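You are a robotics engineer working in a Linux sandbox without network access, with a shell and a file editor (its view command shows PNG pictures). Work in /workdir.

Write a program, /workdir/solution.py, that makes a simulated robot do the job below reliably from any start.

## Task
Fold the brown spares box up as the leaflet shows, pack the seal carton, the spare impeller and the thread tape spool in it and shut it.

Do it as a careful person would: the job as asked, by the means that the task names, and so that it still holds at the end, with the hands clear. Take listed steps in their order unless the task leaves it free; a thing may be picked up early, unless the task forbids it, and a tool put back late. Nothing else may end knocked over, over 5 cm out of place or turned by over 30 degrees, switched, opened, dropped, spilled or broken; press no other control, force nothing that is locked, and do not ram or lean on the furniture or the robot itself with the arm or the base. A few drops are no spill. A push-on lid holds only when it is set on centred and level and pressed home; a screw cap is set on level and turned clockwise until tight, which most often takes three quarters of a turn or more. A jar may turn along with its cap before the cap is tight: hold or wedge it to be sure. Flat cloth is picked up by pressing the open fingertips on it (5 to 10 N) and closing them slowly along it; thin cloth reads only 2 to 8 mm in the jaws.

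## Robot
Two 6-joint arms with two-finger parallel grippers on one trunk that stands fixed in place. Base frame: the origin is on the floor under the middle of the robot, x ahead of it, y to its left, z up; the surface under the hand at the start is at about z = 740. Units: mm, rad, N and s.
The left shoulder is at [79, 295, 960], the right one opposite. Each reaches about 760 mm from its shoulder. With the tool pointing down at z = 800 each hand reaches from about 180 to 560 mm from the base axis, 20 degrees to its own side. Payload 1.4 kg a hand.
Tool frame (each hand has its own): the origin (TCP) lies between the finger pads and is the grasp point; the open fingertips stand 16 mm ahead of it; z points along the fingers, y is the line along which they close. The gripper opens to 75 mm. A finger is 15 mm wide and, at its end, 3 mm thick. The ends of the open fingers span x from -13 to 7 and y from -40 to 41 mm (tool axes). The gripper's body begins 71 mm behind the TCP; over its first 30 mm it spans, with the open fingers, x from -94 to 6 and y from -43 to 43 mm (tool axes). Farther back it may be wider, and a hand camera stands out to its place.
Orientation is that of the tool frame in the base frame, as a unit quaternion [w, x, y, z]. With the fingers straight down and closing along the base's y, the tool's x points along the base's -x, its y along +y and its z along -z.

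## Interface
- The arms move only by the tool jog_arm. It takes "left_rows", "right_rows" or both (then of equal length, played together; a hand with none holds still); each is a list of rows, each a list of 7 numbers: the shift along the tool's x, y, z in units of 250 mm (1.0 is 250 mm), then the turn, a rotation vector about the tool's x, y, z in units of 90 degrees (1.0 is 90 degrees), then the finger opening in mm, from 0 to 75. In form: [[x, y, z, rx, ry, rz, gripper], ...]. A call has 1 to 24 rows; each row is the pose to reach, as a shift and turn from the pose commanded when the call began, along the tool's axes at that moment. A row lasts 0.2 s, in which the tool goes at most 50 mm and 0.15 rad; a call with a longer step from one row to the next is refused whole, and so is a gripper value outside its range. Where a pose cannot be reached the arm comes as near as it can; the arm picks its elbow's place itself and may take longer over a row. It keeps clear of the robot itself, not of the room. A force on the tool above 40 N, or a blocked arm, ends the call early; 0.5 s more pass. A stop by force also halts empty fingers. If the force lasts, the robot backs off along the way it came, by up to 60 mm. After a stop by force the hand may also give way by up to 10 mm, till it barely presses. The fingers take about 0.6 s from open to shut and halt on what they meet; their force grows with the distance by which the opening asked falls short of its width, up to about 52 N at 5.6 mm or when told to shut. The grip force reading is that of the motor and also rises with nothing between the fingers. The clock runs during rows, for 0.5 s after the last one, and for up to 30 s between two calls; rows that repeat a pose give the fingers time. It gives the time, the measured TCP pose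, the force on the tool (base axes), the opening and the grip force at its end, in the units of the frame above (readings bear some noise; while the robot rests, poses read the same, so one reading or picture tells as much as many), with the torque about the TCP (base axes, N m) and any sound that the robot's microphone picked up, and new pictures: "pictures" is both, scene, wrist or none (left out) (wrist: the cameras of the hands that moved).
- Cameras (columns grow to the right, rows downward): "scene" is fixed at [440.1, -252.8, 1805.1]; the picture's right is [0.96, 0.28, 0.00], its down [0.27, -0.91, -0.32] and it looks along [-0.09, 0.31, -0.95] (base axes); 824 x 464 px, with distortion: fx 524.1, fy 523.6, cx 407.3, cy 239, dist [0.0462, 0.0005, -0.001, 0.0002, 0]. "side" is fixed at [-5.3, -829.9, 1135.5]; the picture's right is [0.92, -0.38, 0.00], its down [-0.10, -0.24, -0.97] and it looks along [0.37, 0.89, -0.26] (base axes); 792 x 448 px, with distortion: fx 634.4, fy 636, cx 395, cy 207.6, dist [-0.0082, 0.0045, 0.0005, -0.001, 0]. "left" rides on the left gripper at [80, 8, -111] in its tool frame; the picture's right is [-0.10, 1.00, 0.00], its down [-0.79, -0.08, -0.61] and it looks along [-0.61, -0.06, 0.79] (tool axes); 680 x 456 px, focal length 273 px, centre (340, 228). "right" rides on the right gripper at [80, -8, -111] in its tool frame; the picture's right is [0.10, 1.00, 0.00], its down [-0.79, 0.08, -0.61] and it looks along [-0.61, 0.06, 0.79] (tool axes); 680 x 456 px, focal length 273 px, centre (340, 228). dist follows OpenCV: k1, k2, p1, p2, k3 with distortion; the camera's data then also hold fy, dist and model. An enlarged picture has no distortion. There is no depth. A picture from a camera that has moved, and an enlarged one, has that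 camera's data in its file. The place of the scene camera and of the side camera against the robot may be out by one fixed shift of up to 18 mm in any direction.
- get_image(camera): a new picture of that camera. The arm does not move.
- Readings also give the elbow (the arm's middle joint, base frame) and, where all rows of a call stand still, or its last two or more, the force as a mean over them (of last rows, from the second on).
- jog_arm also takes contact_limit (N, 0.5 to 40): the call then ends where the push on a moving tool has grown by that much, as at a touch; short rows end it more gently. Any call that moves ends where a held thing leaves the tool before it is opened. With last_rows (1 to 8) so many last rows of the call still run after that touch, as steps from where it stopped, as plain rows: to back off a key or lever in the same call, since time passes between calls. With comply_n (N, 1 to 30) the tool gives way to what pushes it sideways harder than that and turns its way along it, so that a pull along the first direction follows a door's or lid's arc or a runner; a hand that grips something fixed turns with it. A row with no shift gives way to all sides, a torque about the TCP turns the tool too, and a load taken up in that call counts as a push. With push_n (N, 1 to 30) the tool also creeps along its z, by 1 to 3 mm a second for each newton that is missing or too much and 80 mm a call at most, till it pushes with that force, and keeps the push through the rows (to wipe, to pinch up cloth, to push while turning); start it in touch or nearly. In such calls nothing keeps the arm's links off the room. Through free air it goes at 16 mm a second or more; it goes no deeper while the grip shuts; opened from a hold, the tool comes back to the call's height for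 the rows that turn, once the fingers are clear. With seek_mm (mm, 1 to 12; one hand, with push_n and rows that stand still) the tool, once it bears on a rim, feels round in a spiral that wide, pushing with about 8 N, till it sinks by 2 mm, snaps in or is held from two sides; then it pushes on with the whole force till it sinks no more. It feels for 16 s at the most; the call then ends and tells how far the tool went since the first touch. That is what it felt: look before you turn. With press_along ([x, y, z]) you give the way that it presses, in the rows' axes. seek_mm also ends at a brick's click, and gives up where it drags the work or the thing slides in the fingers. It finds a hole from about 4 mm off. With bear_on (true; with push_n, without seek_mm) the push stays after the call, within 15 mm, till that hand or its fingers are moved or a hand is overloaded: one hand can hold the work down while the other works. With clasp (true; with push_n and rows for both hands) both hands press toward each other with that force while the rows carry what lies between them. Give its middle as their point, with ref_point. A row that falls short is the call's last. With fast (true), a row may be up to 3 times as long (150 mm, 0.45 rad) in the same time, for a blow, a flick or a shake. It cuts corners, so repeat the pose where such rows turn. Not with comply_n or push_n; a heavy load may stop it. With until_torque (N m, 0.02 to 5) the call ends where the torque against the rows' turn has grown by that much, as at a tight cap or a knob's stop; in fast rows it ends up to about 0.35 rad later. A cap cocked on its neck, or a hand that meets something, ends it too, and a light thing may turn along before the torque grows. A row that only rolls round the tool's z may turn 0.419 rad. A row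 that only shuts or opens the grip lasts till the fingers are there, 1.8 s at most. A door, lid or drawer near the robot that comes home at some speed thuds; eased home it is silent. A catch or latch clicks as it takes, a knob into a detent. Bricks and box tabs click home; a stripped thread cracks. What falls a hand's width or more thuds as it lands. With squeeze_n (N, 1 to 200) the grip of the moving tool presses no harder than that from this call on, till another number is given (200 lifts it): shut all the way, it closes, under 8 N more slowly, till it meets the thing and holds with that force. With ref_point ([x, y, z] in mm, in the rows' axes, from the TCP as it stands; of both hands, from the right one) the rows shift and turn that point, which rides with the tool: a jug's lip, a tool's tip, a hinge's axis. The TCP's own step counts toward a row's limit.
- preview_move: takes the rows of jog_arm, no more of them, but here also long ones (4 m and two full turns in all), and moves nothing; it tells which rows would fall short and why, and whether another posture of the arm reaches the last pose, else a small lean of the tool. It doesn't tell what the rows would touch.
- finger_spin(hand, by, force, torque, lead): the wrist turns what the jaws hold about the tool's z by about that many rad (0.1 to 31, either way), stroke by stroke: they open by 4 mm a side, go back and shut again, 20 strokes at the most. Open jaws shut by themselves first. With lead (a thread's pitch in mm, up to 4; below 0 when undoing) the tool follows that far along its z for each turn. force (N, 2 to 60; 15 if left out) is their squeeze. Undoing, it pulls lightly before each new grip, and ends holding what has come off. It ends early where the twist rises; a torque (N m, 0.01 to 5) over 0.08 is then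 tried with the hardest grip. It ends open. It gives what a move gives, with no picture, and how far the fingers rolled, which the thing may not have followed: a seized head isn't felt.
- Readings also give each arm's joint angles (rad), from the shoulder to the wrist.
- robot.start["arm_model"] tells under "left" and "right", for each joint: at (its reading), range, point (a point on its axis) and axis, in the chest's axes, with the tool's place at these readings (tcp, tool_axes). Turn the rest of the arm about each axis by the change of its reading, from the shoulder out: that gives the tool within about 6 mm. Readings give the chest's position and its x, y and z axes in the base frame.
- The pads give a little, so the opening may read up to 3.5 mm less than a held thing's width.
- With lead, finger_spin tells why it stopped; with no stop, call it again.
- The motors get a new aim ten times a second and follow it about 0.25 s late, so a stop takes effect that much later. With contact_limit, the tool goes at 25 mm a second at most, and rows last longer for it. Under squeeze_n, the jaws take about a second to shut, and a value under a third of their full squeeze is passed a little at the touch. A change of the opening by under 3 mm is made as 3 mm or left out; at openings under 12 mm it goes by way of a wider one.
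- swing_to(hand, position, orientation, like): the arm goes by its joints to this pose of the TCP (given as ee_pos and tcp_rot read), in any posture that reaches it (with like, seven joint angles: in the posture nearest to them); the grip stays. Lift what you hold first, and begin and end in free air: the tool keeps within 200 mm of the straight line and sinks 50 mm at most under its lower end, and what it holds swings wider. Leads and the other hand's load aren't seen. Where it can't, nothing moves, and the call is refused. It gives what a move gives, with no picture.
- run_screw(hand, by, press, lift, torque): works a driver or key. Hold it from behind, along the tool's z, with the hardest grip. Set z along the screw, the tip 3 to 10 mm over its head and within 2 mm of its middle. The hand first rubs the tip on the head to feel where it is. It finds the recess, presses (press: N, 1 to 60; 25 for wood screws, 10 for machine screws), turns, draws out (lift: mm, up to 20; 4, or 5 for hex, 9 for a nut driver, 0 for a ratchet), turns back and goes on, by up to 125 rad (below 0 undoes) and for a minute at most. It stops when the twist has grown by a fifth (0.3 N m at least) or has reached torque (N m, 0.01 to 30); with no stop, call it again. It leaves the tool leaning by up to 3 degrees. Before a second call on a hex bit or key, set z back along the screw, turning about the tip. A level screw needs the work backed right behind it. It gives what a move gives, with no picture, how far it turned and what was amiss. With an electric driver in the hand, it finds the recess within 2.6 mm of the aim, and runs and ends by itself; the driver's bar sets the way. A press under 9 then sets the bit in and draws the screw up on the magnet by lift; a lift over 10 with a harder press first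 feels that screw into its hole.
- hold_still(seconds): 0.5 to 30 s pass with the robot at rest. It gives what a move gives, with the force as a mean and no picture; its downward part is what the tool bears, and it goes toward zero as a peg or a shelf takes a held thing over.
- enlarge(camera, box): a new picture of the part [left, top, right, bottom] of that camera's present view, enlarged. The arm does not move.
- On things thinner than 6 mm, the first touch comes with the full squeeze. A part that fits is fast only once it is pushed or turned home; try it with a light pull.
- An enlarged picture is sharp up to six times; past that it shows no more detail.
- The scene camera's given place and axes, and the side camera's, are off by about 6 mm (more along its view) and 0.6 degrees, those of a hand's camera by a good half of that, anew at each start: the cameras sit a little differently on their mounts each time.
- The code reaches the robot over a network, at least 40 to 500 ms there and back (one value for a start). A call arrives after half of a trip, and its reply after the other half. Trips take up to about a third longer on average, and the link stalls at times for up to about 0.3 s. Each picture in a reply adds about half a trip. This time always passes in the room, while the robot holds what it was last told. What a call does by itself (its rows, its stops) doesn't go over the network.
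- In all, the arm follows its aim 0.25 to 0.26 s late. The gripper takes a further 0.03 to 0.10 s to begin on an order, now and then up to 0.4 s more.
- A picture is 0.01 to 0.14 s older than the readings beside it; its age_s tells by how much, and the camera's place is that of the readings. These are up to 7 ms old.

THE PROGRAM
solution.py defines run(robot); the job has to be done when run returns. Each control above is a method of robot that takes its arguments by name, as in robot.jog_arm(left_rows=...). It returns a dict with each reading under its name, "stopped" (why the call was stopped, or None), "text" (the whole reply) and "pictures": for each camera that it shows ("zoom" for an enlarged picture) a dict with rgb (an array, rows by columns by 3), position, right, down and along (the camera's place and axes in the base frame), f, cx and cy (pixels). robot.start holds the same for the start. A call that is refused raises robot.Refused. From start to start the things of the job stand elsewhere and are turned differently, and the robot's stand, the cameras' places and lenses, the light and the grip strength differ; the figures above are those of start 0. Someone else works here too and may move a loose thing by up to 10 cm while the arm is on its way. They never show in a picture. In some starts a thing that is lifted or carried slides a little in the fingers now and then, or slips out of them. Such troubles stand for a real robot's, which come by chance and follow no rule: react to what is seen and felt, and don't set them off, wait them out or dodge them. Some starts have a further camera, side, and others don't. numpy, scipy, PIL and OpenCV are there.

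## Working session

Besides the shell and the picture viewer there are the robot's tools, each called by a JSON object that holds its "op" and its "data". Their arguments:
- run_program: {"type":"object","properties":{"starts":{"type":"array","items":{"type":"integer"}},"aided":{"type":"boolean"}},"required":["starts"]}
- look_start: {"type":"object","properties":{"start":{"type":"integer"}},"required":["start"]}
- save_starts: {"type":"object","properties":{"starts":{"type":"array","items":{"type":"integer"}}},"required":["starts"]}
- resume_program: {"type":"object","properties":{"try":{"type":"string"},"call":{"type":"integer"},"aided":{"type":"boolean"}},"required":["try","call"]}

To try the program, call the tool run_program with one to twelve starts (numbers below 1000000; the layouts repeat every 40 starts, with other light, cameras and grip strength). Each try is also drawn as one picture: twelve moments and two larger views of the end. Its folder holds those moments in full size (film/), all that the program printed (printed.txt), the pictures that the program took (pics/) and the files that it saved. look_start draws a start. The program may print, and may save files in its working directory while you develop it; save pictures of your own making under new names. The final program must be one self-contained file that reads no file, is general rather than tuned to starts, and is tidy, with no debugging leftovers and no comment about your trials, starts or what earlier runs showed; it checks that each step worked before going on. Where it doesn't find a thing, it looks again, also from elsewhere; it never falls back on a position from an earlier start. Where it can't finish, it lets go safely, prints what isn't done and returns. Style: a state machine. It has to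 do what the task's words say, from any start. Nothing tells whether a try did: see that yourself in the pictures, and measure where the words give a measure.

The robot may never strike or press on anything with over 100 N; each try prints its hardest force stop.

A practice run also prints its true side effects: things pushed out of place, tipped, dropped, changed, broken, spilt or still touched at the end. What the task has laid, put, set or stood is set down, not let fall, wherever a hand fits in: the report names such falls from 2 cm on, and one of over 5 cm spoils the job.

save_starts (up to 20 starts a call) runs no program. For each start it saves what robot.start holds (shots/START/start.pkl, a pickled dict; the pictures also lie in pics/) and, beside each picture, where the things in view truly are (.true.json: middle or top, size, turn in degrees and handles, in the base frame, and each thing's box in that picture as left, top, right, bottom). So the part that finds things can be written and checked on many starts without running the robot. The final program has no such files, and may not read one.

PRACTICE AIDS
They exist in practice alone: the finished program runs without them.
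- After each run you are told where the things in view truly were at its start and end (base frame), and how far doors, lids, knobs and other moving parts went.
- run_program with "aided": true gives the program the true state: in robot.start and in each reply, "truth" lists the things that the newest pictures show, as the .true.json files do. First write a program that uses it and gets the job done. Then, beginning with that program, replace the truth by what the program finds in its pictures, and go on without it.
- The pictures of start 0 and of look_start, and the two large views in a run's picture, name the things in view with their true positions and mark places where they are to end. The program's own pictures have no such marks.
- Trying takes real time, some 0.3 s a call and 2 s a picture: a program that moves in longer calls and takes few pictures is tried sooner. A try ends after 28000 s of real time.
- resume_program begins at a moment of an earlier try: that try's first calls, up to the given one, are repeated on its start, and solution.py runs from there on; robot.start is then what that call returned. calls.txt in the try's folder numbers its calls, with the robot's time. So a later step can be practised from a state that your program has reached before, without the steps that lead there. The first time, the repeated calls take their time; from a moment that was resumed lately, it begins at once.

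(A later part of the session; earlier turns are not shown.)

```bash
cd /workdir && cat sv.py; cat last.py; cat ends.py; cat pc.py; cat crop.py; ls runs/111_start247 | head -30; ls runs | tail -15
```

```text
from itertools import islice
from core import *

# ---------------------------------------------------------------- the bench, the leaflet and the parts

BENCH_SIZE = 620, 1192
GROUND = np.stack(np.meshgrid(np.arange(40, 800, 4.), np.arange(-800, 960, 4.), BENCH, indexing='ij'), -1)[:, :, 0]
LEAFLET = np.array([(x, 192 * t, 265 * t) for x in range(-210, 211, 14) for t in np.linspace(0, 1, 24)])


def bench_colour(view, belief, points):
    """Redness, blueness and brightness of the bench, from points most of which lie on its free top."""
    u, v = np.clip(view.pixels(points, *belief.camera(view)), 0, np.array(view.red.shape[::-1]) - 1).astype(int).T
    colours = np.c_[view.red[v, u], view.blue[v, u], view.light[v, u]][(view.hidden[v, u] == 0) & (view.card[v, u] < 0)]
    greenest = np.argsort(colours[:, 0] + colours[:, 1])
    return np.median(colours[greenest[:len(greenest) // 2 + 1]], 0)


def bench_evidence(view, belief, colour):
    """For each point of GROUND: 1 where a picture shows the bench, -1 where it shows something else, 0 where it tells nothing."""
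    alike = (np.hypot(view.red - colour[0], view.blue - colour[1]) < .065) & (abs(view.light - colour[2]) < .6)
    evidence = np.where((view.card > 0) | (view.hidden > 0) & (view.hidden != view.BY_SHELF), 0, 2. * alike - 1)
    return map_coordinates(evidence, view.pixels(GROUND, *belief.camera(view)).transpose(2, 0, 1)[::-1], order=0)


def find_bench(evidence, from_hand):
    """The least and the greatest x and y of the bench's free top; where its ends are in doubt, the nearer ones."""
    xs, ys = GROUND[:, 0, 0], GROUND[0, :, 1]
    front = np.argmax(np.cumsum(evidence[xs < 450][::-1, abs(ys - 50) < 400].mean(1))[::-1])
    rim = -2 * np.ones(10)
    strips = sum(np.minimum(each[front + 8:front + 110].mean(0), .1) for each in (evidence, from_hand))
    fit = np.convolve(strips, np.r_[rim, np.ones(BENCH_SIZE[1] // 4), rim], 'valid')
    ends = ys[np.flatnonzero(fit > fit.max() - 1.5) + len(rim)]
    return np.array([(xs[front], ends.max()), np.add((xs[front], ends.min()), BENCH_SIZE)])


def find_leaflet(view, belief, colour):
    """Points on the leaflet, which leans back from its foot."""
    evidence = np.clip((view.light - colour[2] + 3 * (view.red - colour[0]) - .27) / .1, -1, 1) * (view.card < 0)
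    rim = [(x, 192 * t, 265 * t) for x in (-232, 232) for t in np.linspace(0, 1, 12)]
    rim += [(x, -20, 0) for x in range(-210, 211, 14)]
    place = view.match(evidence, LEAFLET[::7], rim, np.array([640, 150, -np.pi / 2]), (200, 360, rad(48)), (20, 5), *belief.camera(view))
    return LEAFLET @ turn(Z, place[2]).T + [*place[:2], BENCH]


def circle(radius, height, count=20):
    return [(radius * np.cos(a), radius * np.sin(a), height) for a in np.arange(count) * 2 * np.pi / count]


class Part:
    """A thing to be packed. The jaws close along its y; its place is its x, y and yaw."""

    name, corners, slot, is_round = '', None, None, True

    def __init__(self):
        self.place = None
        self.spot = None        # its place in the box frame, once it is packed
        self.aside = None       # where it was laid out of the way
        self.missed = []        # places at which a hand looked for it in vain
        self.corners = np.array(self.corners, float)
        self.width, self.height = np.ptp(self.corners[:, 1:], axis=0)
        footprint = fill(outline_of(self.corners)[:, :2], 6)
        self.body = np.vstack([np.insert(footprint, 2, z, axis=1) for z in np.linspace(0, self.height, 4)])

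    def coloured(self, view):
        """Where a picture has this part's colours."""
        raise NotImplementedError

    def catch(self, outward):
        """How far out from its middle lies the edge of its top over which a fingertip can draw it back."""
        top = self.corners[self.corners[:, 2] == self.height]
        return (top @ turn(Z, self.place[2]).T @ outward).max()

    def points(self, place, shape=None):
        floor = BENCH + CARD * (self.spot is not None)
        return (self.body if shape is None else shape) @ turn(Z, place[2]).T + [*place[:2], floor]

    def outline(self, view, camera, place):
        return cv2.convexHull(view.pixels(self.points(place, self.corners), *camera).clip(-3e3, 3e3).astype('f4'))[:, 0]

    def share_shown(self, view, camera, mask):
        """How much of the part shows in its colours where it is expected."""
        outline = self.outline(view, camera, self.place).round().astype('i4')
        inside = cv2.fillConvexPoly(np.zeros_like(view.hidden), outline, 1) > 0
        return (mask & inside).sum() / (inside.sum() + 50)

    def lies_near(self, place, distance):
        return self.place is not None and place is not None and np.linalg.norm(place[:2] - self.place[:2]) < distance

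    def may_lie_at(self, place, view, bounds):
        """Whether a patch of the part's colour at this place deserves belief; the floor may look the same."""
        misleading = view.camera not in HANDS and any(np.linalg.norm(place[:2] - missed[:2]) < 25 for missed in self.missed)
        on_bench = (place[:2] > bounds[0] + (-20, 10)).all() and (place[:2] < bounds[1] + 20).all()
        return on_bench and not misleading and (self.place is None or self.lies_near(place, 150))

    def find(self, view, camera, bounds, mask, screened):
        """The part's place in a picture, or None."""
        against = np.where(screened, 0, np.where(view.card > 0, .3, 1)).astype('f4')
        patches = cv2.morphologyEx(mask.astype('u1'), cv2.MORPH_CLOSE, np.ones((3, 3)))
        _, labels, stats, middles = cv2.connectedComponentsWithStats(patches)
        best = .55, None
        for label in 1 + np.flatnonzero(stats[1:, 4] > 40):
            place = np.array([*view.on_plane(middles[label], BENCH + self.height / 2, *camera)[:2], 0])
            if self.may_lie_at(place, view, bounds):
                score, place = self.fit(view, camera, (mask & (labels == label)) - against, place)
                best = max(best, (score + .3 * (score > .55 and self.lies_near(place, 25)), place), key=lambda entry: entry[0])
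        return best[1]

    def fit(self, view, camera, evidence, place):
        """Lays the part's outline over a patch of its colour; gives how well they agree, and the place."""
        hull = self.outline(view, camera, place)
        size = np.ptp(hull, axis=0).max()
        if not (.25 < (evidence > 0).sum() / (cv2.contourArea(hull) + 1) < 1.6 and size < 300):
            return 0, place
        scale, corner = 60 / size, hull.mean(0) - size
        patch = cv2.warpAffine(evidence, np.c_[scale * np.eye(2), -scale * corner], (120, 120))

        def inside(place):
            corners = np.round((self.outline(view, camera, place) - corner) * scale * 16).astype('i4')
            return cv2.fillConvexPoly(np.zeros((120, 120), 'u1'), corners, 1, shift=4) > 0

        def best_of(places):
            return max(places, key=lambda place: patch[inside(place)].sum())

        moves = np.eye(3)[:2] if self.is_round else np.diag([1, 1, .04])
        for step in (6, 4, 3, 2, 2, 1, 1, .5, .5):
            if step > 2 and not self.is_round:
                place = best_of([place + yaw * Z for yaw in rad(np.arange(-90, 90, 10))])
            for move in moves:
                place = best_of([place + k * step * move for k in (0, -1, 1, -2, 2)])
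        covered = inside(place)
        hits, spilt = patch[covered].clip(0).sum(), patch[~covered].clip(0).sum()
        misses = -patch[covered].clip(None, 0).sum()
        return hits / (hits + misses + spilt + 1) * (hits > .4 * covered.sum()), place


class Carton(Part):
    name, slot, is_round = 'seal carton', (-53, -12), False
    corners = list(product((-20, 20), (-27.5, 27.5), (0, 24)))

    def coloured(self, view):
        return (view.blue > .12) & (view.blue - view.red > .24)


class Impeller(Part):
    name, slot = 'spare impeller', (-5, 29)
    corners = circle(26, 0) + circle(25, 11) + circle(7, 22)

    def coloured(self, view):
        return view.red > .42


class Spool(Part):
    name, slot = 'thread tape spool', (44, -16)
    corners = circle(27, 0) + circle(27, 18)

    def catch(self, outward):
        return -10      # the near edge of its hole

    def coloured(self, view):
        around = cv2.morphologyEx(view.light, cv2.MORPH_OPEN, np.ones((21, 21) if view.camera == 'scene' else (71, 71)))
        bright = view.light > np.maximum(around + .33, np.median(view.light[view.hidden == 0]) + .27)
        return bright & (abs(view.red - view.blue) < .27) | (view.red < -.33) & (view.blue < -.17)


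class Scout:
    """Finds the bench and what is on it."""

    def __init__(self, rig):
        self.rig, self.belief = rig, rig.belief
        self.bench, self.parts = None, [Impeller(), Carton(), Spool()]

    def survey(self):
        for hand in HANDS:
            self.rig.park(hand)
        self.belief.forget()
        view = self.rig.overview()
        self.belief.x[Belief.BOX] = 440, 100, 0
        if not self.belief.find_box(view, (220, 360, np.pi), (20, 8, 3)):
            raise Trouble('the blank is not to be seen')
        self.map_bench(view)
        for hand in HANDS:      # the hands' cameras also tell how the scene camera is off
            any(self.belief.explain([glance]) > .8 for glance in self.box_views(hand))
            self.rig.park(hand)
        view = self.rig.overview()
        if not self.belief.see_box(view):
            raise Trouble('the cameras do not agree on where the blank is')
        self.map_bench(view)
        for part in self.parts:
            self.locate(part)

    def map_bench(self, view):
        ring = self.belief.box()[1] + np.vstack([circle(radius, 0, 120) for radius in (190, 240, 290)])
        colour = bench_colour(view, self.belief, ring)
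        leaflet = self.rig.obstacles['leaflet'] = find_leaflet(view, self.belief, colour)
        view.hide(leaflet[::3], *self.belief.camera(view), 20)
        evidence, glance = bench_evidence(view, self.belief, colour), self.rig.glance('right')
        glance.hide(leaflet, *self.belief.camera(glance), 20)
        from_hand = bench_evidence(glance, self.belief, bench_colour(glance, self.belief, GROUND[evidence > 0]))
        self.bench = find_bench(evidence, from_hand)
        self.seen = evidence, from_hand  # dev
        self.bench[1, 1] = max(self.bench[1, 1] - 30, self.rig.REST['left'][0][1] + 85)
        walls = shell([*self.bench[0] - 20, BENCH], [*self.bench[1] + 10, BENCH + 360], 14)
        self.rig.obstacles['walls'] = walls[(walls[:, :2] > self.bench[1] + 9).any(1)]
        self.spot_parts(view)

    def walls_in_front(self, view, camera):
        """Where a picture shows the outsides of the box's panels."""
        (R, t), walls = self.belief.box(), np.zeros_like(view.hidden)
        for name, (Rp, tp) in panel_poses(self.belief.angles()).items():
            if (camera[0] - t - R @ tp) @ R @ Rp[:, 2] < 0:
                corners = (np.insert(PANELS[name][3], 2, 0, axis=1) @ Rp.T + tp) @ R.T + t
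                cv2.fillPoly(walls, [view.pixels(corners, *camera).clip(-3e3, 3e3).astype('i4')], 1)
        return walls > 0

    def masks(self, view, camera):
        """Where a picture has each part's colours, and where a part might be behind something."""
        view.hide(self.rig.obstacles['leaflet'], *camera, 20)
        masks = [part.coloured(view) & (view.hidden == 0) for part in self.parts]
        return masks, np.any([*masks, view.hidden > 0, self.walls_in_front(view, camera)], 0)

    def sight(self, part, view, higher):
        """A part's place as seen by a camera that is higher than believed, or None."""
        place, axes = self.belief.camera(view)
        camera = place + higher * Z, axes
        masks, screened = self.masks(view, camera)
        return part.find(view, camera, self.bench, masks[self.parts.index(part)], screened)

    def spot_parts(self, view):
        """Notes the places of those parts that a picture shows, and gives these parts."""
        camera, (R, t), yaw, seen = self.belief.camera(view), self.belief.box(), self.belief.x[Belief.BOX][2], []
        masks, screened = self.masks(view, camera)
        for part, mask in zip(self.parts, masks):
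            if part.spot is not None:
                part.place = np.array([*(R[:2, :2] @ part.spot[:2] + t[:2]), part.spot[2] + yaw])
                share = part.share_shown(view, camera, mask)
                if share > .12 and (share < .6 or view.camera not in HANDS):     # it is there, but does not show its exact place
                    seen.append(part)
                    continue
            place = part.find(view, camera, self.bench, mask, screened)
            if place is None:
                continue
            if part.lies_near(place, 18) and view.camera not in HANDS and part.share_shown(view, camera, view.hidden > 0) > .1:
                place = part.place.copy()       # half hidden, but still there
            if part.place is not None:      # of the yaws that look alike, the nearest
                place[2] = part.place[2] + (not part.is_round) * ((place[2] - part.place[2] + np.pi / 2) % np.pi - np.pi / 2)
            spot = np.array([*(place[:2] - t[:2]) @ R[:2, :2], place[2] - yaw])
            inside = self.belief.angles()['F'] > 80 and (abs(spot[:2]) < (80, 60)).all()
            if inside or part.spot is None:     # a packed part is sought outside only once it has been missed in the box
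                self.put_down(part, place, spot if inside else None)
                seen.append(part)
        return seen

    def put_down(self, part, place, spot=None):
        """Notes where a part lies: on the bench, in the box, or, with no place, nowhere that is known."""
        part.place, part.spot = place, spot
        self.rig.obstacles.pop(part.name, None)
        if place is not None and spot is None:
            self.rig.obstacles[part.name] = part.points(place)

    def viewpoints(self, hand, target):
        """Takes a hand to one pose after the other from which its camera sees a point of the bench."""
        chain = self.rig.arms[hand].chain
        self.rig.park(other(hand))
        for swerve, back, up in ((0, 60, 160), (40, 110, 150), (-40, 110, 150), (0, 220, 200), (0, 60, 230)):
            away = (chain.foot - target) * [1, 1, 0]
            back, away = max(back, np.linalg.norm(away) - 430), turn(Z, rad(swerve)) @ unit(away)
            tip, R = (target + back * away) * [1, 1, 0] + (BENCH + up) * Z, upright(away, np.clip((back - 130) / 8, 0, 20))
            q = self.rig.solve(hand, tip, R, .05)
            if q is not None and self.rig.clearance(hand, q, 75, self.rig.surroundings(hand)) > 30:
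                with suppress(Trouble):
                    self.rig.travel(hand, tip, R, 75)
                    yield self.rig.glance(hand)

    def nearer_hand(self, point):
        return min(HANDS, key=lambda hand: np.linalg.norm(self.rig.arms[hand].chain.foot - point))

    def box_views(self, hand):
        R, t = self.belief.box()
        return self.viewpoints(hand, t + 30 * R[:, 1])

    def look_round(self, outcomes):
        """Finds the box and the angles of its creases anew, from above and from both sides."""
        bent = {name: angle for name, angle in self.belief.angles().items() if abs(angle) > 8 or any(name in known for known in outcomes)}
        guesses, views = [{**bent, **outcome} for outcome in ({}, *outcomes)], [self.rig.overview()]
        self.belief.box_nudged()
        self.belief.explain(views, guesses)
        for hand in HANDS:
            views += islice(self.box_views(hand), 1)
        self.belief.box_nudged(2, 1)
        if self.belief.explain(views, guesses, 1) < .5:
            self.belief.doubt_calibration()
            raise Trouble('the box is not to be made out')

    def count_packed(self):
        """Looks into the open box; a part that is not to be seen there has to be searched for."""
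        missing = set(self.parts) - set(self.spot_parts(self.rig.overview()))
        for hand in HANDS:
            views = self.viewpoints(hand, self.belief.box()[1])
            while missing and (view := next(views, None)):
                missing -= set(self.spot_parts(view))
        for part in missing:
            self.put_down(part, None)

    def locate(self, part):
        """Searches the bench and the box for a part whose place is not known."""
        if part.place is not None:
            return
        for hand in HANDS:
            self.rig.park(hand)
        if part in self.spot_parts(self.rig.overview()):
            return
        targets = [self.belief.box()[1]]
        targets += [np.array([*self.bench[0] + (x, y), BENCH]) for y in (160, 420, 700, 980) for x in (130, 380)]
        for count, target in product((1, 3), targets):
            if any(part in self.spot_parts(view) for view in islice(self.viewpoints(self.nearer_hand(target), target), count)):
                return
        raise Trouble(f'the {part.name} is not to be seen')
import sys,glob,cv2,numpy as np
ims=[]
for d in sorted(glob.glob(f'/workdir/runs/{sys.argv[1]}_start*'),key=lambda d:int(d.split('start')[-1])):
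    fs=sorted((f for f in glob.glob(d+'/pics/*.png') if 'left' in f or 'right' in f),key=lambda f:int(f.split('/')[-1].split('_')[0]))
    im=cv2.imread(fs[-1])[:340,100:580]; im=cv2.resize(im,(400,283),interpolation=cv2.INTER_AREA)
    cv2.putText(im,d.split('_')[-1]+' '+fs[-1].split('/')[-1][:-4],(5,18),0,.55,(0,255,255),2); ims.append(im)
ims+=[0*ims[0]]*(-len(ims)%4)
cv2.imwrite('/workdir/m.png',np.vstack([np.hstack(ims[i:i+4]) for i in range(0,len(ims),4)]))
import sys,glob,cv2,numpy as np
ims=[]
for d in sorted(glob.glob(f'/workdir/runs/{sys.argv[1]}_start*'),key=lambda d:int(d.split('start')[-1])):
    im=cv2.imread(d+'/film.png'); h,w=im.shape[:2]
    im=im[int(h*float(sys.argv[2])) if len(sys.argv)>2 else 0:]
    im=cv2.resize(im,(780,int(780*im.shape[0]/im.shape[1])),interpolation=cv2.INTER_AREA); cv2.putText(im,d.split('_')[-1],(5,im.shape[0]-8),0,.7,(0,255,255),2); ims.append(im)
H=max(i.shape[0] for i in ims); ims=[np.vstack([i,np.zeros((H-i.shape[0],780,3),'u1')]) for i in ims]
ims+=[0*ims[0]]*(len(ims)%2)
cv2.imwrite('/workdir/m.png',np.vstack([np.hstack(ims[i:i+2]) for i in range(0,len(ims),2)]))
"""python pc.py run_start cam call... : the pictures taken at get_image calls -> m.png"""
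import sys,glob,cv2,numpy as np,os
def pic(run,call):
    d=glob.glob(f'/workdir/runs/{run[:3]}_start{run[4:]}')[0]
    gi=[int(l.split()[0]) for l in open(d+'/calls.txt') if 'get_image' in l]
    fs=sorted(glob.glob(d+'/pics/*.png'),key=lambda f:int(os.path.basename(f).split('_')[0]))
    fs=[f for f in fs if not os.path.basename(f).startswith('000_')]
    return fs[gi.index(call)],len(fs),len(gi)
if __name__=='__main__':
    ims=[]
    for a in sys.argv[1:]:
        run,c=a.rsplit('_',1); f,n,m=pic(run,int(c)); print(a,f,n,m)
        i=cv2.resize(cv2.imread(f),(600,400)); cv2.putText(i,a,(3,14),0,.5,(0,255,255)); ims.append(i)
    while len(ims)%3: ims.append(0*ims[0])
    cv2.imwrite('m.png',np.vstack([np.hstack(ims[i:i+3]) for i in range(0,len(ims),3)]))
"""crop.py run x y z half cols pics..."""
import sys,glob,cv2,json,numpy as np
d=glob.glob('runs/'+sys.argv[1]+'*')[0]; P=np.array([*map(float,sys.argv[2:5])]); half=float(sys.argv[5]); cols=int(sys.argv[6]); W=1500//cols; ims=[]
for pat in sys.argv[7:]:
    for f in sorted(glob.glob(d+'/pics/'+pat+'.png')):
        i=cv2.imread(f)
        try: j=json.load(open(f[:-3]+'json'))
        except Exception: continue
        v=P-j['position']; z=v@j['along']; u=j['cx']+j['f']*(v@j['right'])/z; w=j['cy']+j['f']*(v@j['down'])/z; r=half*j['f']/z; s=W/2/r
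        i=cv2.warpAffine(i,np.array([[s,0,W/2-s*u],[0,s,W/2-s*w]]),(W,W),flags=cv2.INTER_CUBIC)
        i=np.clip(i*(120/max(40,i.mean()))**.8,0,255).astype('u1'); cv2.putText(i,f.split('/')[-1][:-4],(3,14),0,.5,(0,255,255)); ims.append(i)
while len(ims)%cols: ims.append(0*ims[0])
cv2.imwrite('m.png',np.vstack([np.hstack(ims[i:i+cols]) for i in range(0,len(ims),cols)]))
calls.txt
film
film.png
log.txt
look009.pkl
look010.pkl
look011.pkl
look025X.pkl
look027X.pkl
look028X.pkl
look029.pkl
look030.pkl
look099.pkl
pics
printed.txt
s0.pkl
s103.pkl
s131.pkl
s16.pkl
s216.pkl
s230.pkl
s280.pkl
s312.pkl
s346.pkl
s372.pkl
s393.pkl
s425.pkl
s562.pkl
s593.pkl
s637.pkl
110_start227
110_start230
110_start231
111_start240
111_start241
111_start242
111_start245
111_start247
111_start248
111_start249
111_start251
111_start252
111_start253
111_start257
111_start258
```

```bash
cd /workdir && ls runs/111_start247/pics | sort -n | tail -14; python crop.py 111_start247 410 25 790 130 4 '09[5-9]*' '1[0-9][0-9]_*'
```

```text
990_scene.json
990_scene.png
991_side.json
991_side.png
994_scene.json
994_scene.png
995_side.json
995_side.png
997_left.json
997_left.png
998_scene.json
998_scene.png
999_side.json
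999_side.png
```

View /workdir/m.png

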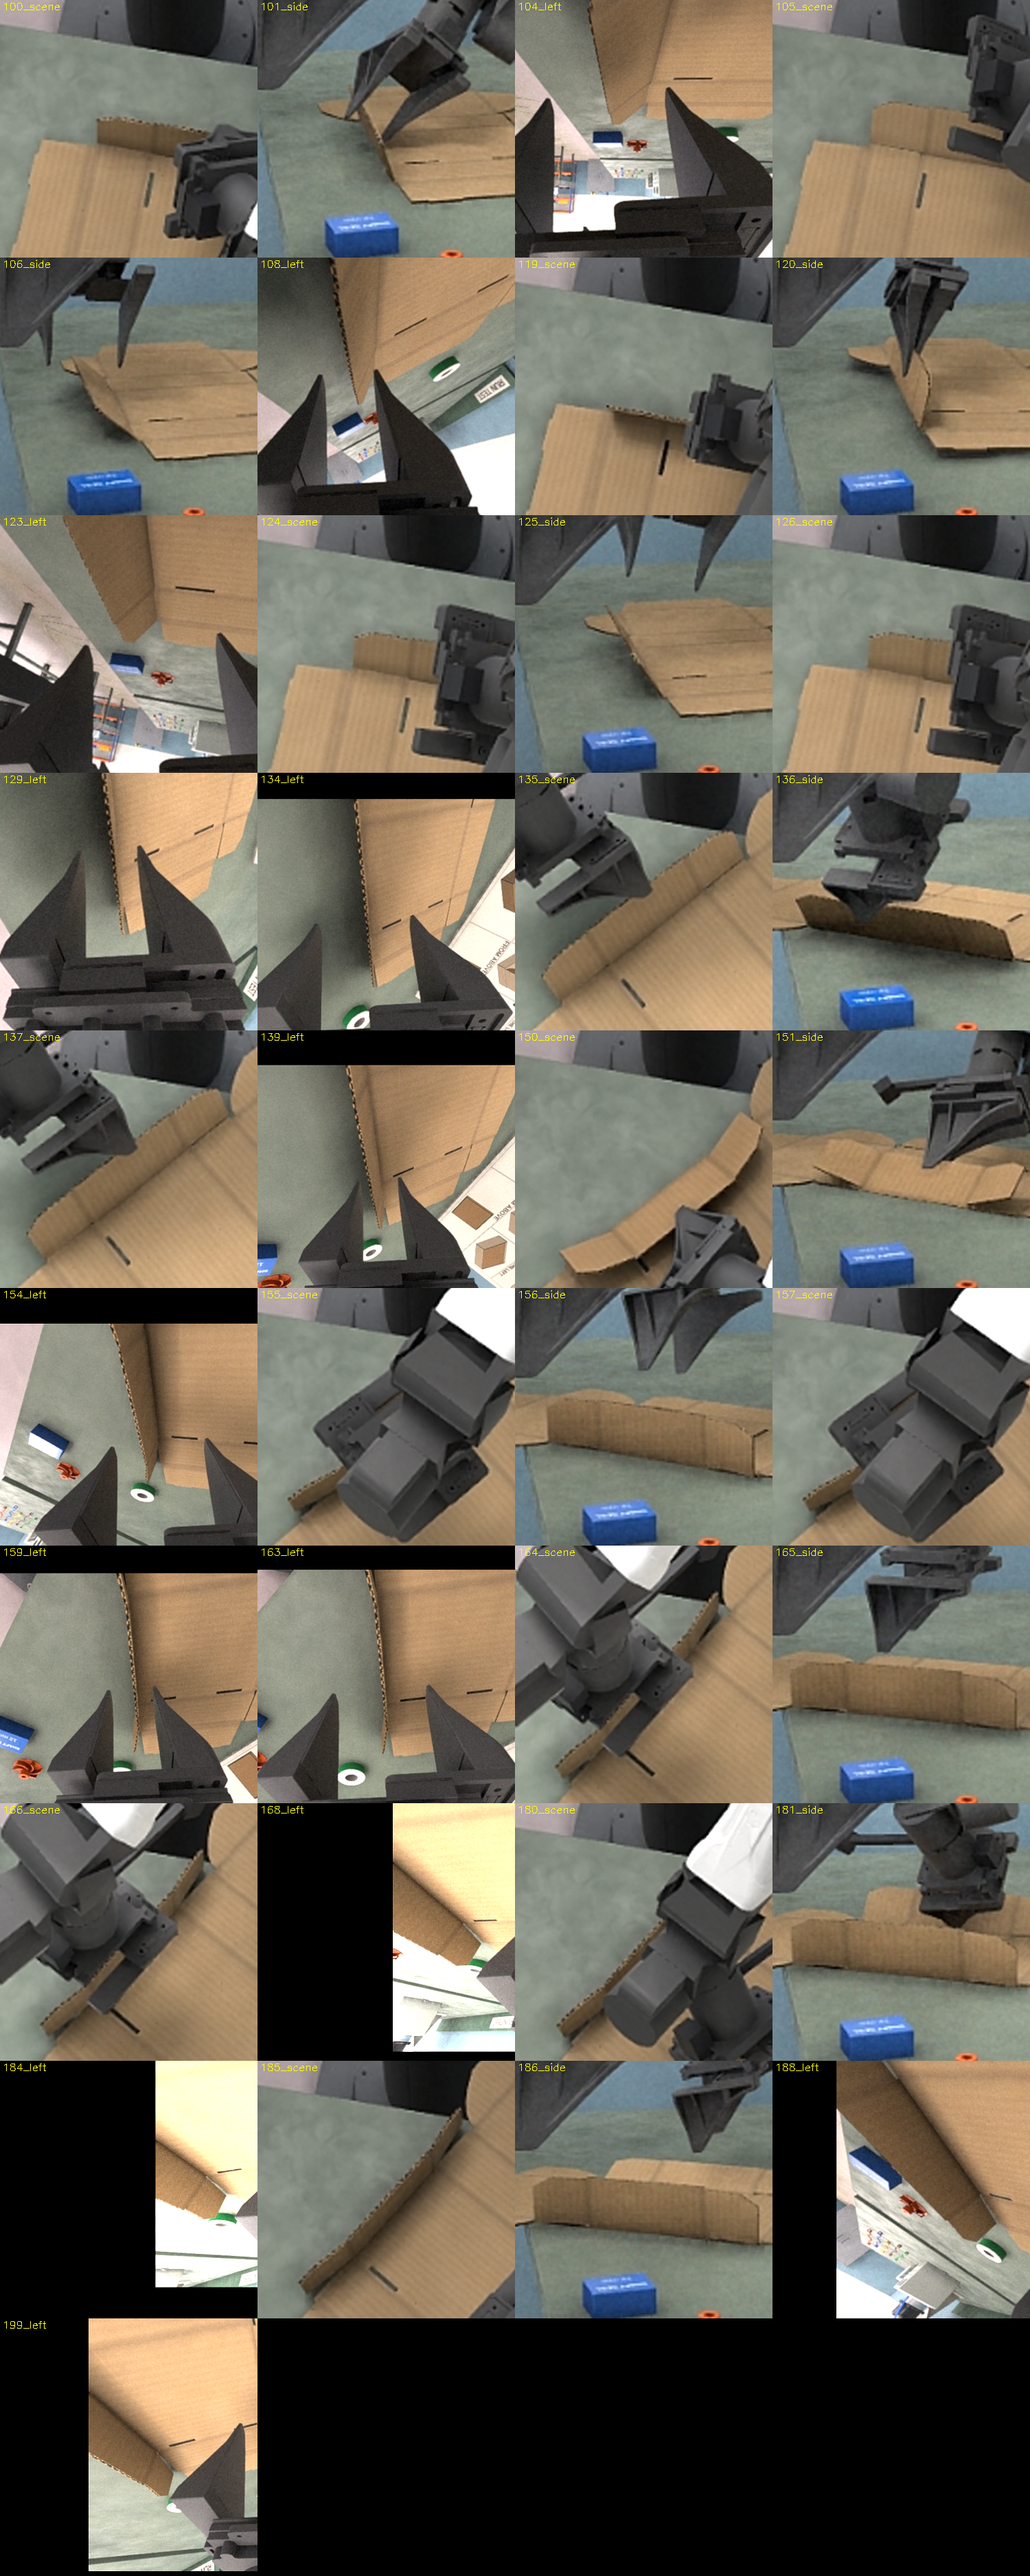

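```bash
cd /workdir && ls runs/111_start247/pics | grep png | sort -n | tail -44 | tr '\n' ' '
```

```text
912_scene.png 913_side.png 914_scene.png 919_left.png 923_right.png 926_scene.png 927_side.png 929_scene.png 930_side.png 933_scene.png 934_side.png 936_scene.png 937_side.png 939_scene.png 940_side.png 942_scene.png 943_side.png 948_scene.png 949_side.png 951_scene.png 952_side.png 954_scene.png 955_side.png 957_scene.png 958_side.png 960_scene.png 961_side.png 964_scene.png 965_side.png 967_right.png 968_scene.png 969_side.png 974_scene.png 977_left.png 982_right.png 983_scene.png 988_left.png 990_scene.png 991_side.png 994_scene.png 995_side.png 997_left.png 998_scene.png 999_side.png 
```

```bash
cd /workdir && python crop.py 111_start247 414 23 785 135 4 949_side 952_side 955_side 958_side 965_side 967_right 968_scene 977_left 982_right 988_left 997_left 999_side
```

```text
(no output)
```

View /workdir/m.png

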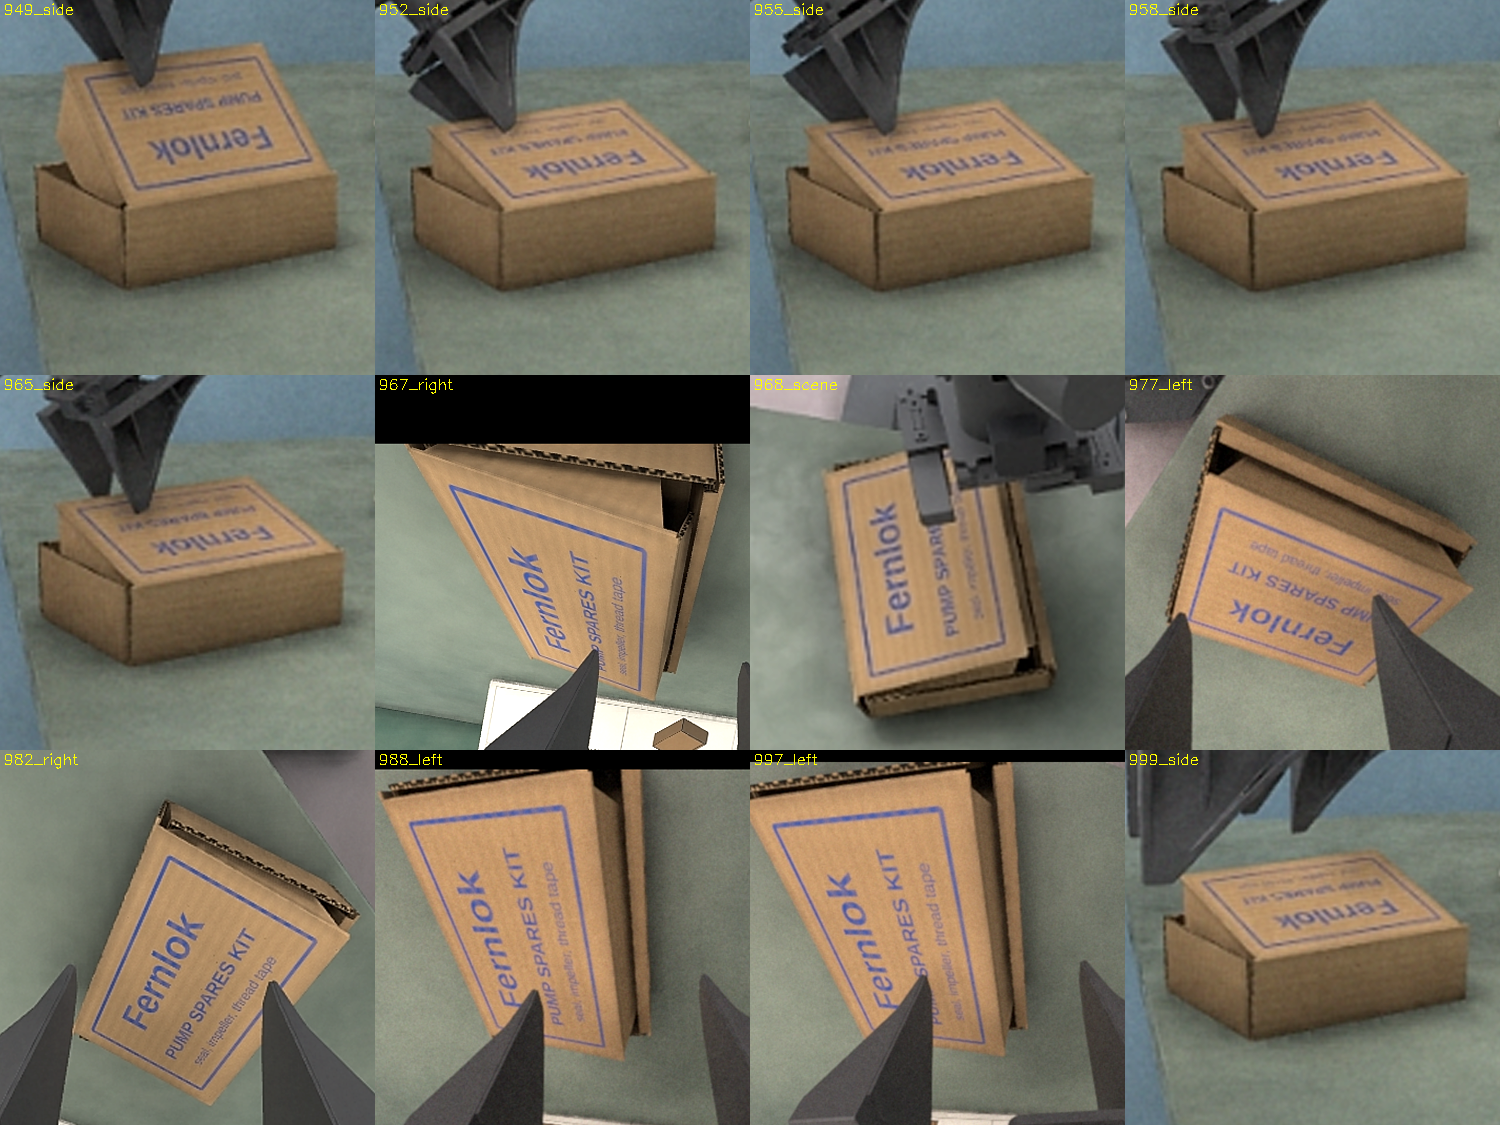

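```bash
cd /workdir && sed -n 150,181p runs/111_start247/log.txt | cut -c1-240; sed -n 1,75p core.py | cut -c1-200; ls runs/111_start247/pics | grep png | sort -n | tail -70 | head -28 | tr '\n' ' '
```

```text
plan right ('spare impeller', 90, 15, array([-5, 29]), array([-5., 29.]), np.float64(8.0), np.float64(8.0)) None
  straddle [-1.1 -0.7 -0.8] True [ 0.1  0.6 -0. ]
 picked spare impeller [ 394.1 -265.1] 90 15 true [416.0, -258.0, 751.0] yaw 35.0 tilt 0 inbox [-282.   254.9   11. ] {} [437, 131] 132.0 [-272.6  279.7    0.4] F[0.  0.4 3.6] g50.8/16.4
  lower 45 [-0.4 -0.5  0.2]
  settle [-1.8 -1.8 -2.8] -> [ 0.3 -0.9 -2.9] 6 calls; trim [ -1.4 -14.4  11.7  -9.9   2.4   0. ]
  lower 28 [-1.   0.3 -2.8]
  lower 5 [ 0.4 -1.8  6. ]
 put spare impeller [-5. 29.  0.] true [420.0, 109.0, 754.0] yaw 167.0 tilt 1 inbox [-10.2  11.9  14. ] {} [437, 131] 132.0 [-5.2 25.6  2.6] F[-0.3  0.7  3.1] g50.8/16.4
 packed spare impeller [-4.6 28.8  0. ] true [420.0, 109.0, 754.0] yaw 167.0 tilt 0 inbox [-10.2  11.9  14. ] {} [437, 131] 132.0
== PACK call 760 t=1747 box (422,125,132)
slide left ('R', 1, 0) [460. 160.] 141.69
 seen {} {} [473, 170] 142.0
plan left ('seal carton', 0, 24, array([-51,  -2]), array([-53. , -11.5]), np.float64(7.2), np.float64(0.4)) None
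  settle [-0.7 -0.3  1.8] -> [-0.7 -0.3  1.8] 0 calls; trim [0. 0. 0. 0. 0. 0.]
  straddle [-0.6  0.2  3.3] True [12.5  2.5 -5.6]
  straddle [ 1.2 13.2  2.8] True [ 0.9  2.3 -0.4]
 picked seal carton [ 340.8 -187.6] 180 24 true [360.0, -176.0, 752.0] yaw -173.0 tilt 0 inbox [-133.2  324.7   12. ] {} [473, 170] 142.0 [-122.1  338.8    5.9] F[ 2.2 -0.7  2.7] g54.6/16.2
  lower 45 [ 0.6  0.6 -0.9]
  lower 28 [-0.7  0.1 -0.4]
  lower 5 [-0.8  0.1  0.2]
 put seal carton [-53.  -11.5   0. ] true [532.0, 140.0, 757.0] yaw -129.0 tilt 1 inbox [-71.2 -29.1  17. ] {} [474, 170] 142.0 [-61.2 -12.5   7.4] F[1.4 0.1 0.9] g54.6/16.0
 packed seal carton [-66.  -12.8   0. ] true [532.0, 141.0, 755.0] yaw -128.0 tilt 0 inbox [-70.5 -29.9  15. ] {'B': 40.0} [476, 173] 142.0
== PACK call 806 t=1837 box (458,161,142)
slide left ('R', 1, 0) [400. 100.] 161.52
 seen {} {} [416, 111] 162.0
plan right ('thread tape spool', 0, 24, array([48, -2]), array([ 44., -12.]), np.float64(8.0), np.float64(5.9)) None
  straddle [-1.3  0.3 -4.8] False [0. 0. 0.]
 picked thread tape spool [ 540.4 -154.2] 105 24 true [556.0, -147.0, 749.0] yaw 149.0 tilt 0 inbox [-226.6  189.     9. ] {} [416, 111] 162.0 [-212.   206.3   -2.8] F[1.6 2.1 2.5] g52.7/16.0
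  settle [-3.3  0.3  0.2] -> [2.2 2.3 7.8] 6 calls; trim [  1.    2.2 -23.   15.5   1.2   0. ]
  lower 45 [-1.4 -2.9  7.8]
  settle [1.8 1.7 6.1] -> [-0.4 -1.3 -0.8] 6 calls; trim [-0.  -9.8 10.1 -4.5  4.   0. ]
  lower 28 [-0.   1.4 -0.8]
import re
from contextlib import suppress
from itertools import product

import cv2
import numpy as np
from scipy.ndimage import map_coordinates
from scipy.spatial import cKDTree
from scipy.spatial.transform import Rotation

HANDS = ('left', 'right')
BENCH = 740.0
SHELF_FRONT, SHELF_END, SHELF_BOTTOM, SHELF_TOP = 158, 420, 815, 869        # of the robot's trunk
X, Y, Z = np.eye(3)
rad = np.radians
deg = np.degrees  # dev


class Trouble(Exception):
    """A step did not go as planned."""


# ---------------------------------------------------------------- geometry

def unit(v):
    return np.asarray(v, float) / np.linalg.norm(v)


def turn(axis, angle):
    """Rotation about a unit axis by an angle in radians."""
    x, y, z = axis
    c, s = np.cos(angle), np.sin(angle)
    k = 1 - c
    return np.array([[c + x * x * k, x * y * k - z * s, x * z * k + y * s],
                     [y * x * k + z * s, c + y * y * k, y * z * k - x * s],
                     [z * x * k - y * s, z * y * k + x * s, c + z * z * k]])


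def exp_rot(v):
    angle = np.linalg.norm(v)
    return turn(v / angle, angle) if angle > 1e-12 else np.eye(3)


def log_rot(R):
    return cv2.Rodrigues(R)[0].ravel() if np.trace(R) < 2.999 else np.array(
        [R[2, 1] - R[1, 2], R[0, 2] - R[2, 0], R[1, 0] - R[0, 1]]) / 2


def from_quat(q):
    return Rotation.from_quat([*q[1:], q[0]]).as_matrix()


def upright(camera_side, lean=0.0):
    """Fingers down, the hand camera toward camera_side, the hand leaning that way by lean degrees."""
    x = unit(camera_side)
    return turn(np.cross(Z, x), rad(lean)) @ np.array([x, np.cross(x, Z), -Z]).T


def fill(outline, step):
    """Points that cover a polygon and its edges."""
    P = np.array(outline, 'f4')
    grid = np.mgrid[P[:, 0].min():P[:, 0].max():step, P[:, 1].min():P[:, 1].max():step].reshape(2, -1).T
    inside = [p for p in grid if cv2.pointPolygonTest(P, (float(p[0]), float(p[1])), False) > 0]
    rim = [a + (b - a) * t for a, b in zip(P, np.roll(P, -1, 0))
           for t in np.linspace(0, 1, int(np.linalg.norm(b - a) / step) + 2)[1:]]
    return np.array(inside + rim, float)


def shell(low, high, step=10):
    """Points on the faces of a cuboid."""
    axes = [np.linspace(a, b, int((b - a) / step) + 2) for a, b in zip(low, high)]
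    grid = np.stack(np.meshgrid(*axes), -1).reshape(-1, 3)
    return grid[((grid == low) | (grid == high)).any(1)]


836_scene.png 837_side.png 841_left.png 842_scene.png 843_side.png 844_scene.png 847_left.png 851_left.png 852_scene.png 853_side.png 854_scene.png 859_right.png 866_right.png 868_scene.png 869_side.png 872_right.png 892_scene.png 893_side.png 897_right.png 898_scene.png 899_side.png 900_scene.png 904_left.png 905_scene.png 907_left.png 911_left.png 912_scene.png 913_side.png 
```

```bash
cd /workdir && sed -n 75,135p core.py | cut -c1-200; python crop.py 111_start247 416 110 760 115 3 841_left 847_left 851_left 897_right 898_scene 900_scene
```

```text
def outline_of(points, step=None):
    """The points that stand out when seen from above; with a step, the outermost one of each strip."""
    if step is None:
        return points[cv2.convexHull(points[:, :2].astype('f4'), returnPoints=False).ravel()]
    strips = [(points[points[:, 1 - k] // step == strip], k) for k in (0, 1) for strip in np.unique(points[:, 1 - k] // step)]
    return np.array([strip[end(strip[:, k])] for strip, k in strips for end in (np.argmin, np.argmax)])


# ---------------------------------------------------------------- the box
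# Box frame: u to the right, v toward the lid, w up from the bench under the middle of the base.

def both_halves(half):
    return half + [(-u, v) for u, v in half[::-1]]


def flipped(outline, su, sv=1):
    return [(su * u, sv * v) for u, v in outline]


SIDE = [(86.5, -63), (141.2, -63), (141.2, 63), (86.5, 63)]
EAR = [(89.5, 63), (139, 63), (139, 103), (129, 122.5), (89.5, 122.5)]
WING = [(82, 127.5), (92, 129.8), (99.2, 134.8), (110.3, 146.7), (128, 178.3), (128, 218.4), (82, 236.4)]
PANELS = {  # name: parent, a point of the crease, direction away from the crease, outline when flat
    'base': (None, (0, 66.5), (0, -1), both_halves([(86.5, -66.5), (86.5, 66.5)])),
    'R': ('base', (86.5, 0), (1, 0), SIDE),
    'L': ('base', (-86.5, 0), (-1, 0), flipped(SIDE, -1)),
    'RB': ('R', (115, 63), (0, 1), EAR),
    'RF': ('R', (115, -63), (0, -1), flipped(EAR, 1, -1)),
    'LB': ('L', (-115, 63), (0, 1), flipped(EAR, -1)),
    'LF': ('L', (-115, -63), (0, -1), flipped(EAR, -1, -1)),
    'F': ('base', (0, -66.5), (0, -1), both_halves([(86.5, -66.5), (86.5, -121.5)])),
    'T': ('F', (0, -121.5), (0, -1), both_halves([(84, -121.5), (82, -128.4)])),
    'I': ('T', (0, -128.4), (0, -1),
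          both_halves([(82.5, -128.4), (80, -181), (66, -181), (66, -184), (29, -184), (29, -181)])),
    'B': ('base', (0, 66.5), (0, 1), both_halves([(86, 66.5), (86, 121.6)])),
    'lid': ('B', (0, 121.6), (0, 1), both_halves([(82, 121.6), (82, 244.5)])),
    'flap': ('lid', (0, 244.5), (0, 1), both_halves([(75.8, 244.5), (64.3, 290.6)])),
    'RW': ('lid', (82, 198), (1, 0), WING),
    'LW': ('lid', (-82, 198), (-1, 0), flipped(WING, -1)),
}
NAMES = list(PANELS)
CARD = 3.0


def panel_poses(angles):
    """Rotation and shift of every panel in the box frame for crease angles in degrees; the base's angle tips the box."""
    poses = {}
    for name, (parent, point, out, _) in PANELS.items():
        R = turn((out[1], -out[0], 0), rad(angles.get(name, 0)))
        point = np.array([*point, CARD / 2])
        R0, t0 = poses.get(parent, (np.eye(3), np.zeros(3)))
        poses[name] = R0 @ R, R0 @ (point - R @ point) + t0
    return poses


def rim_samples(outline, step=5):
    """Points along an outline with their outward normals."""
    P = np.array(outline, float)
    Q = np.roll(P, -1, 0)
    sense = np.sign(np.sum(P[:, 0] * Q[:, 1] - P[:, 1] * Q[:, 0]))
```

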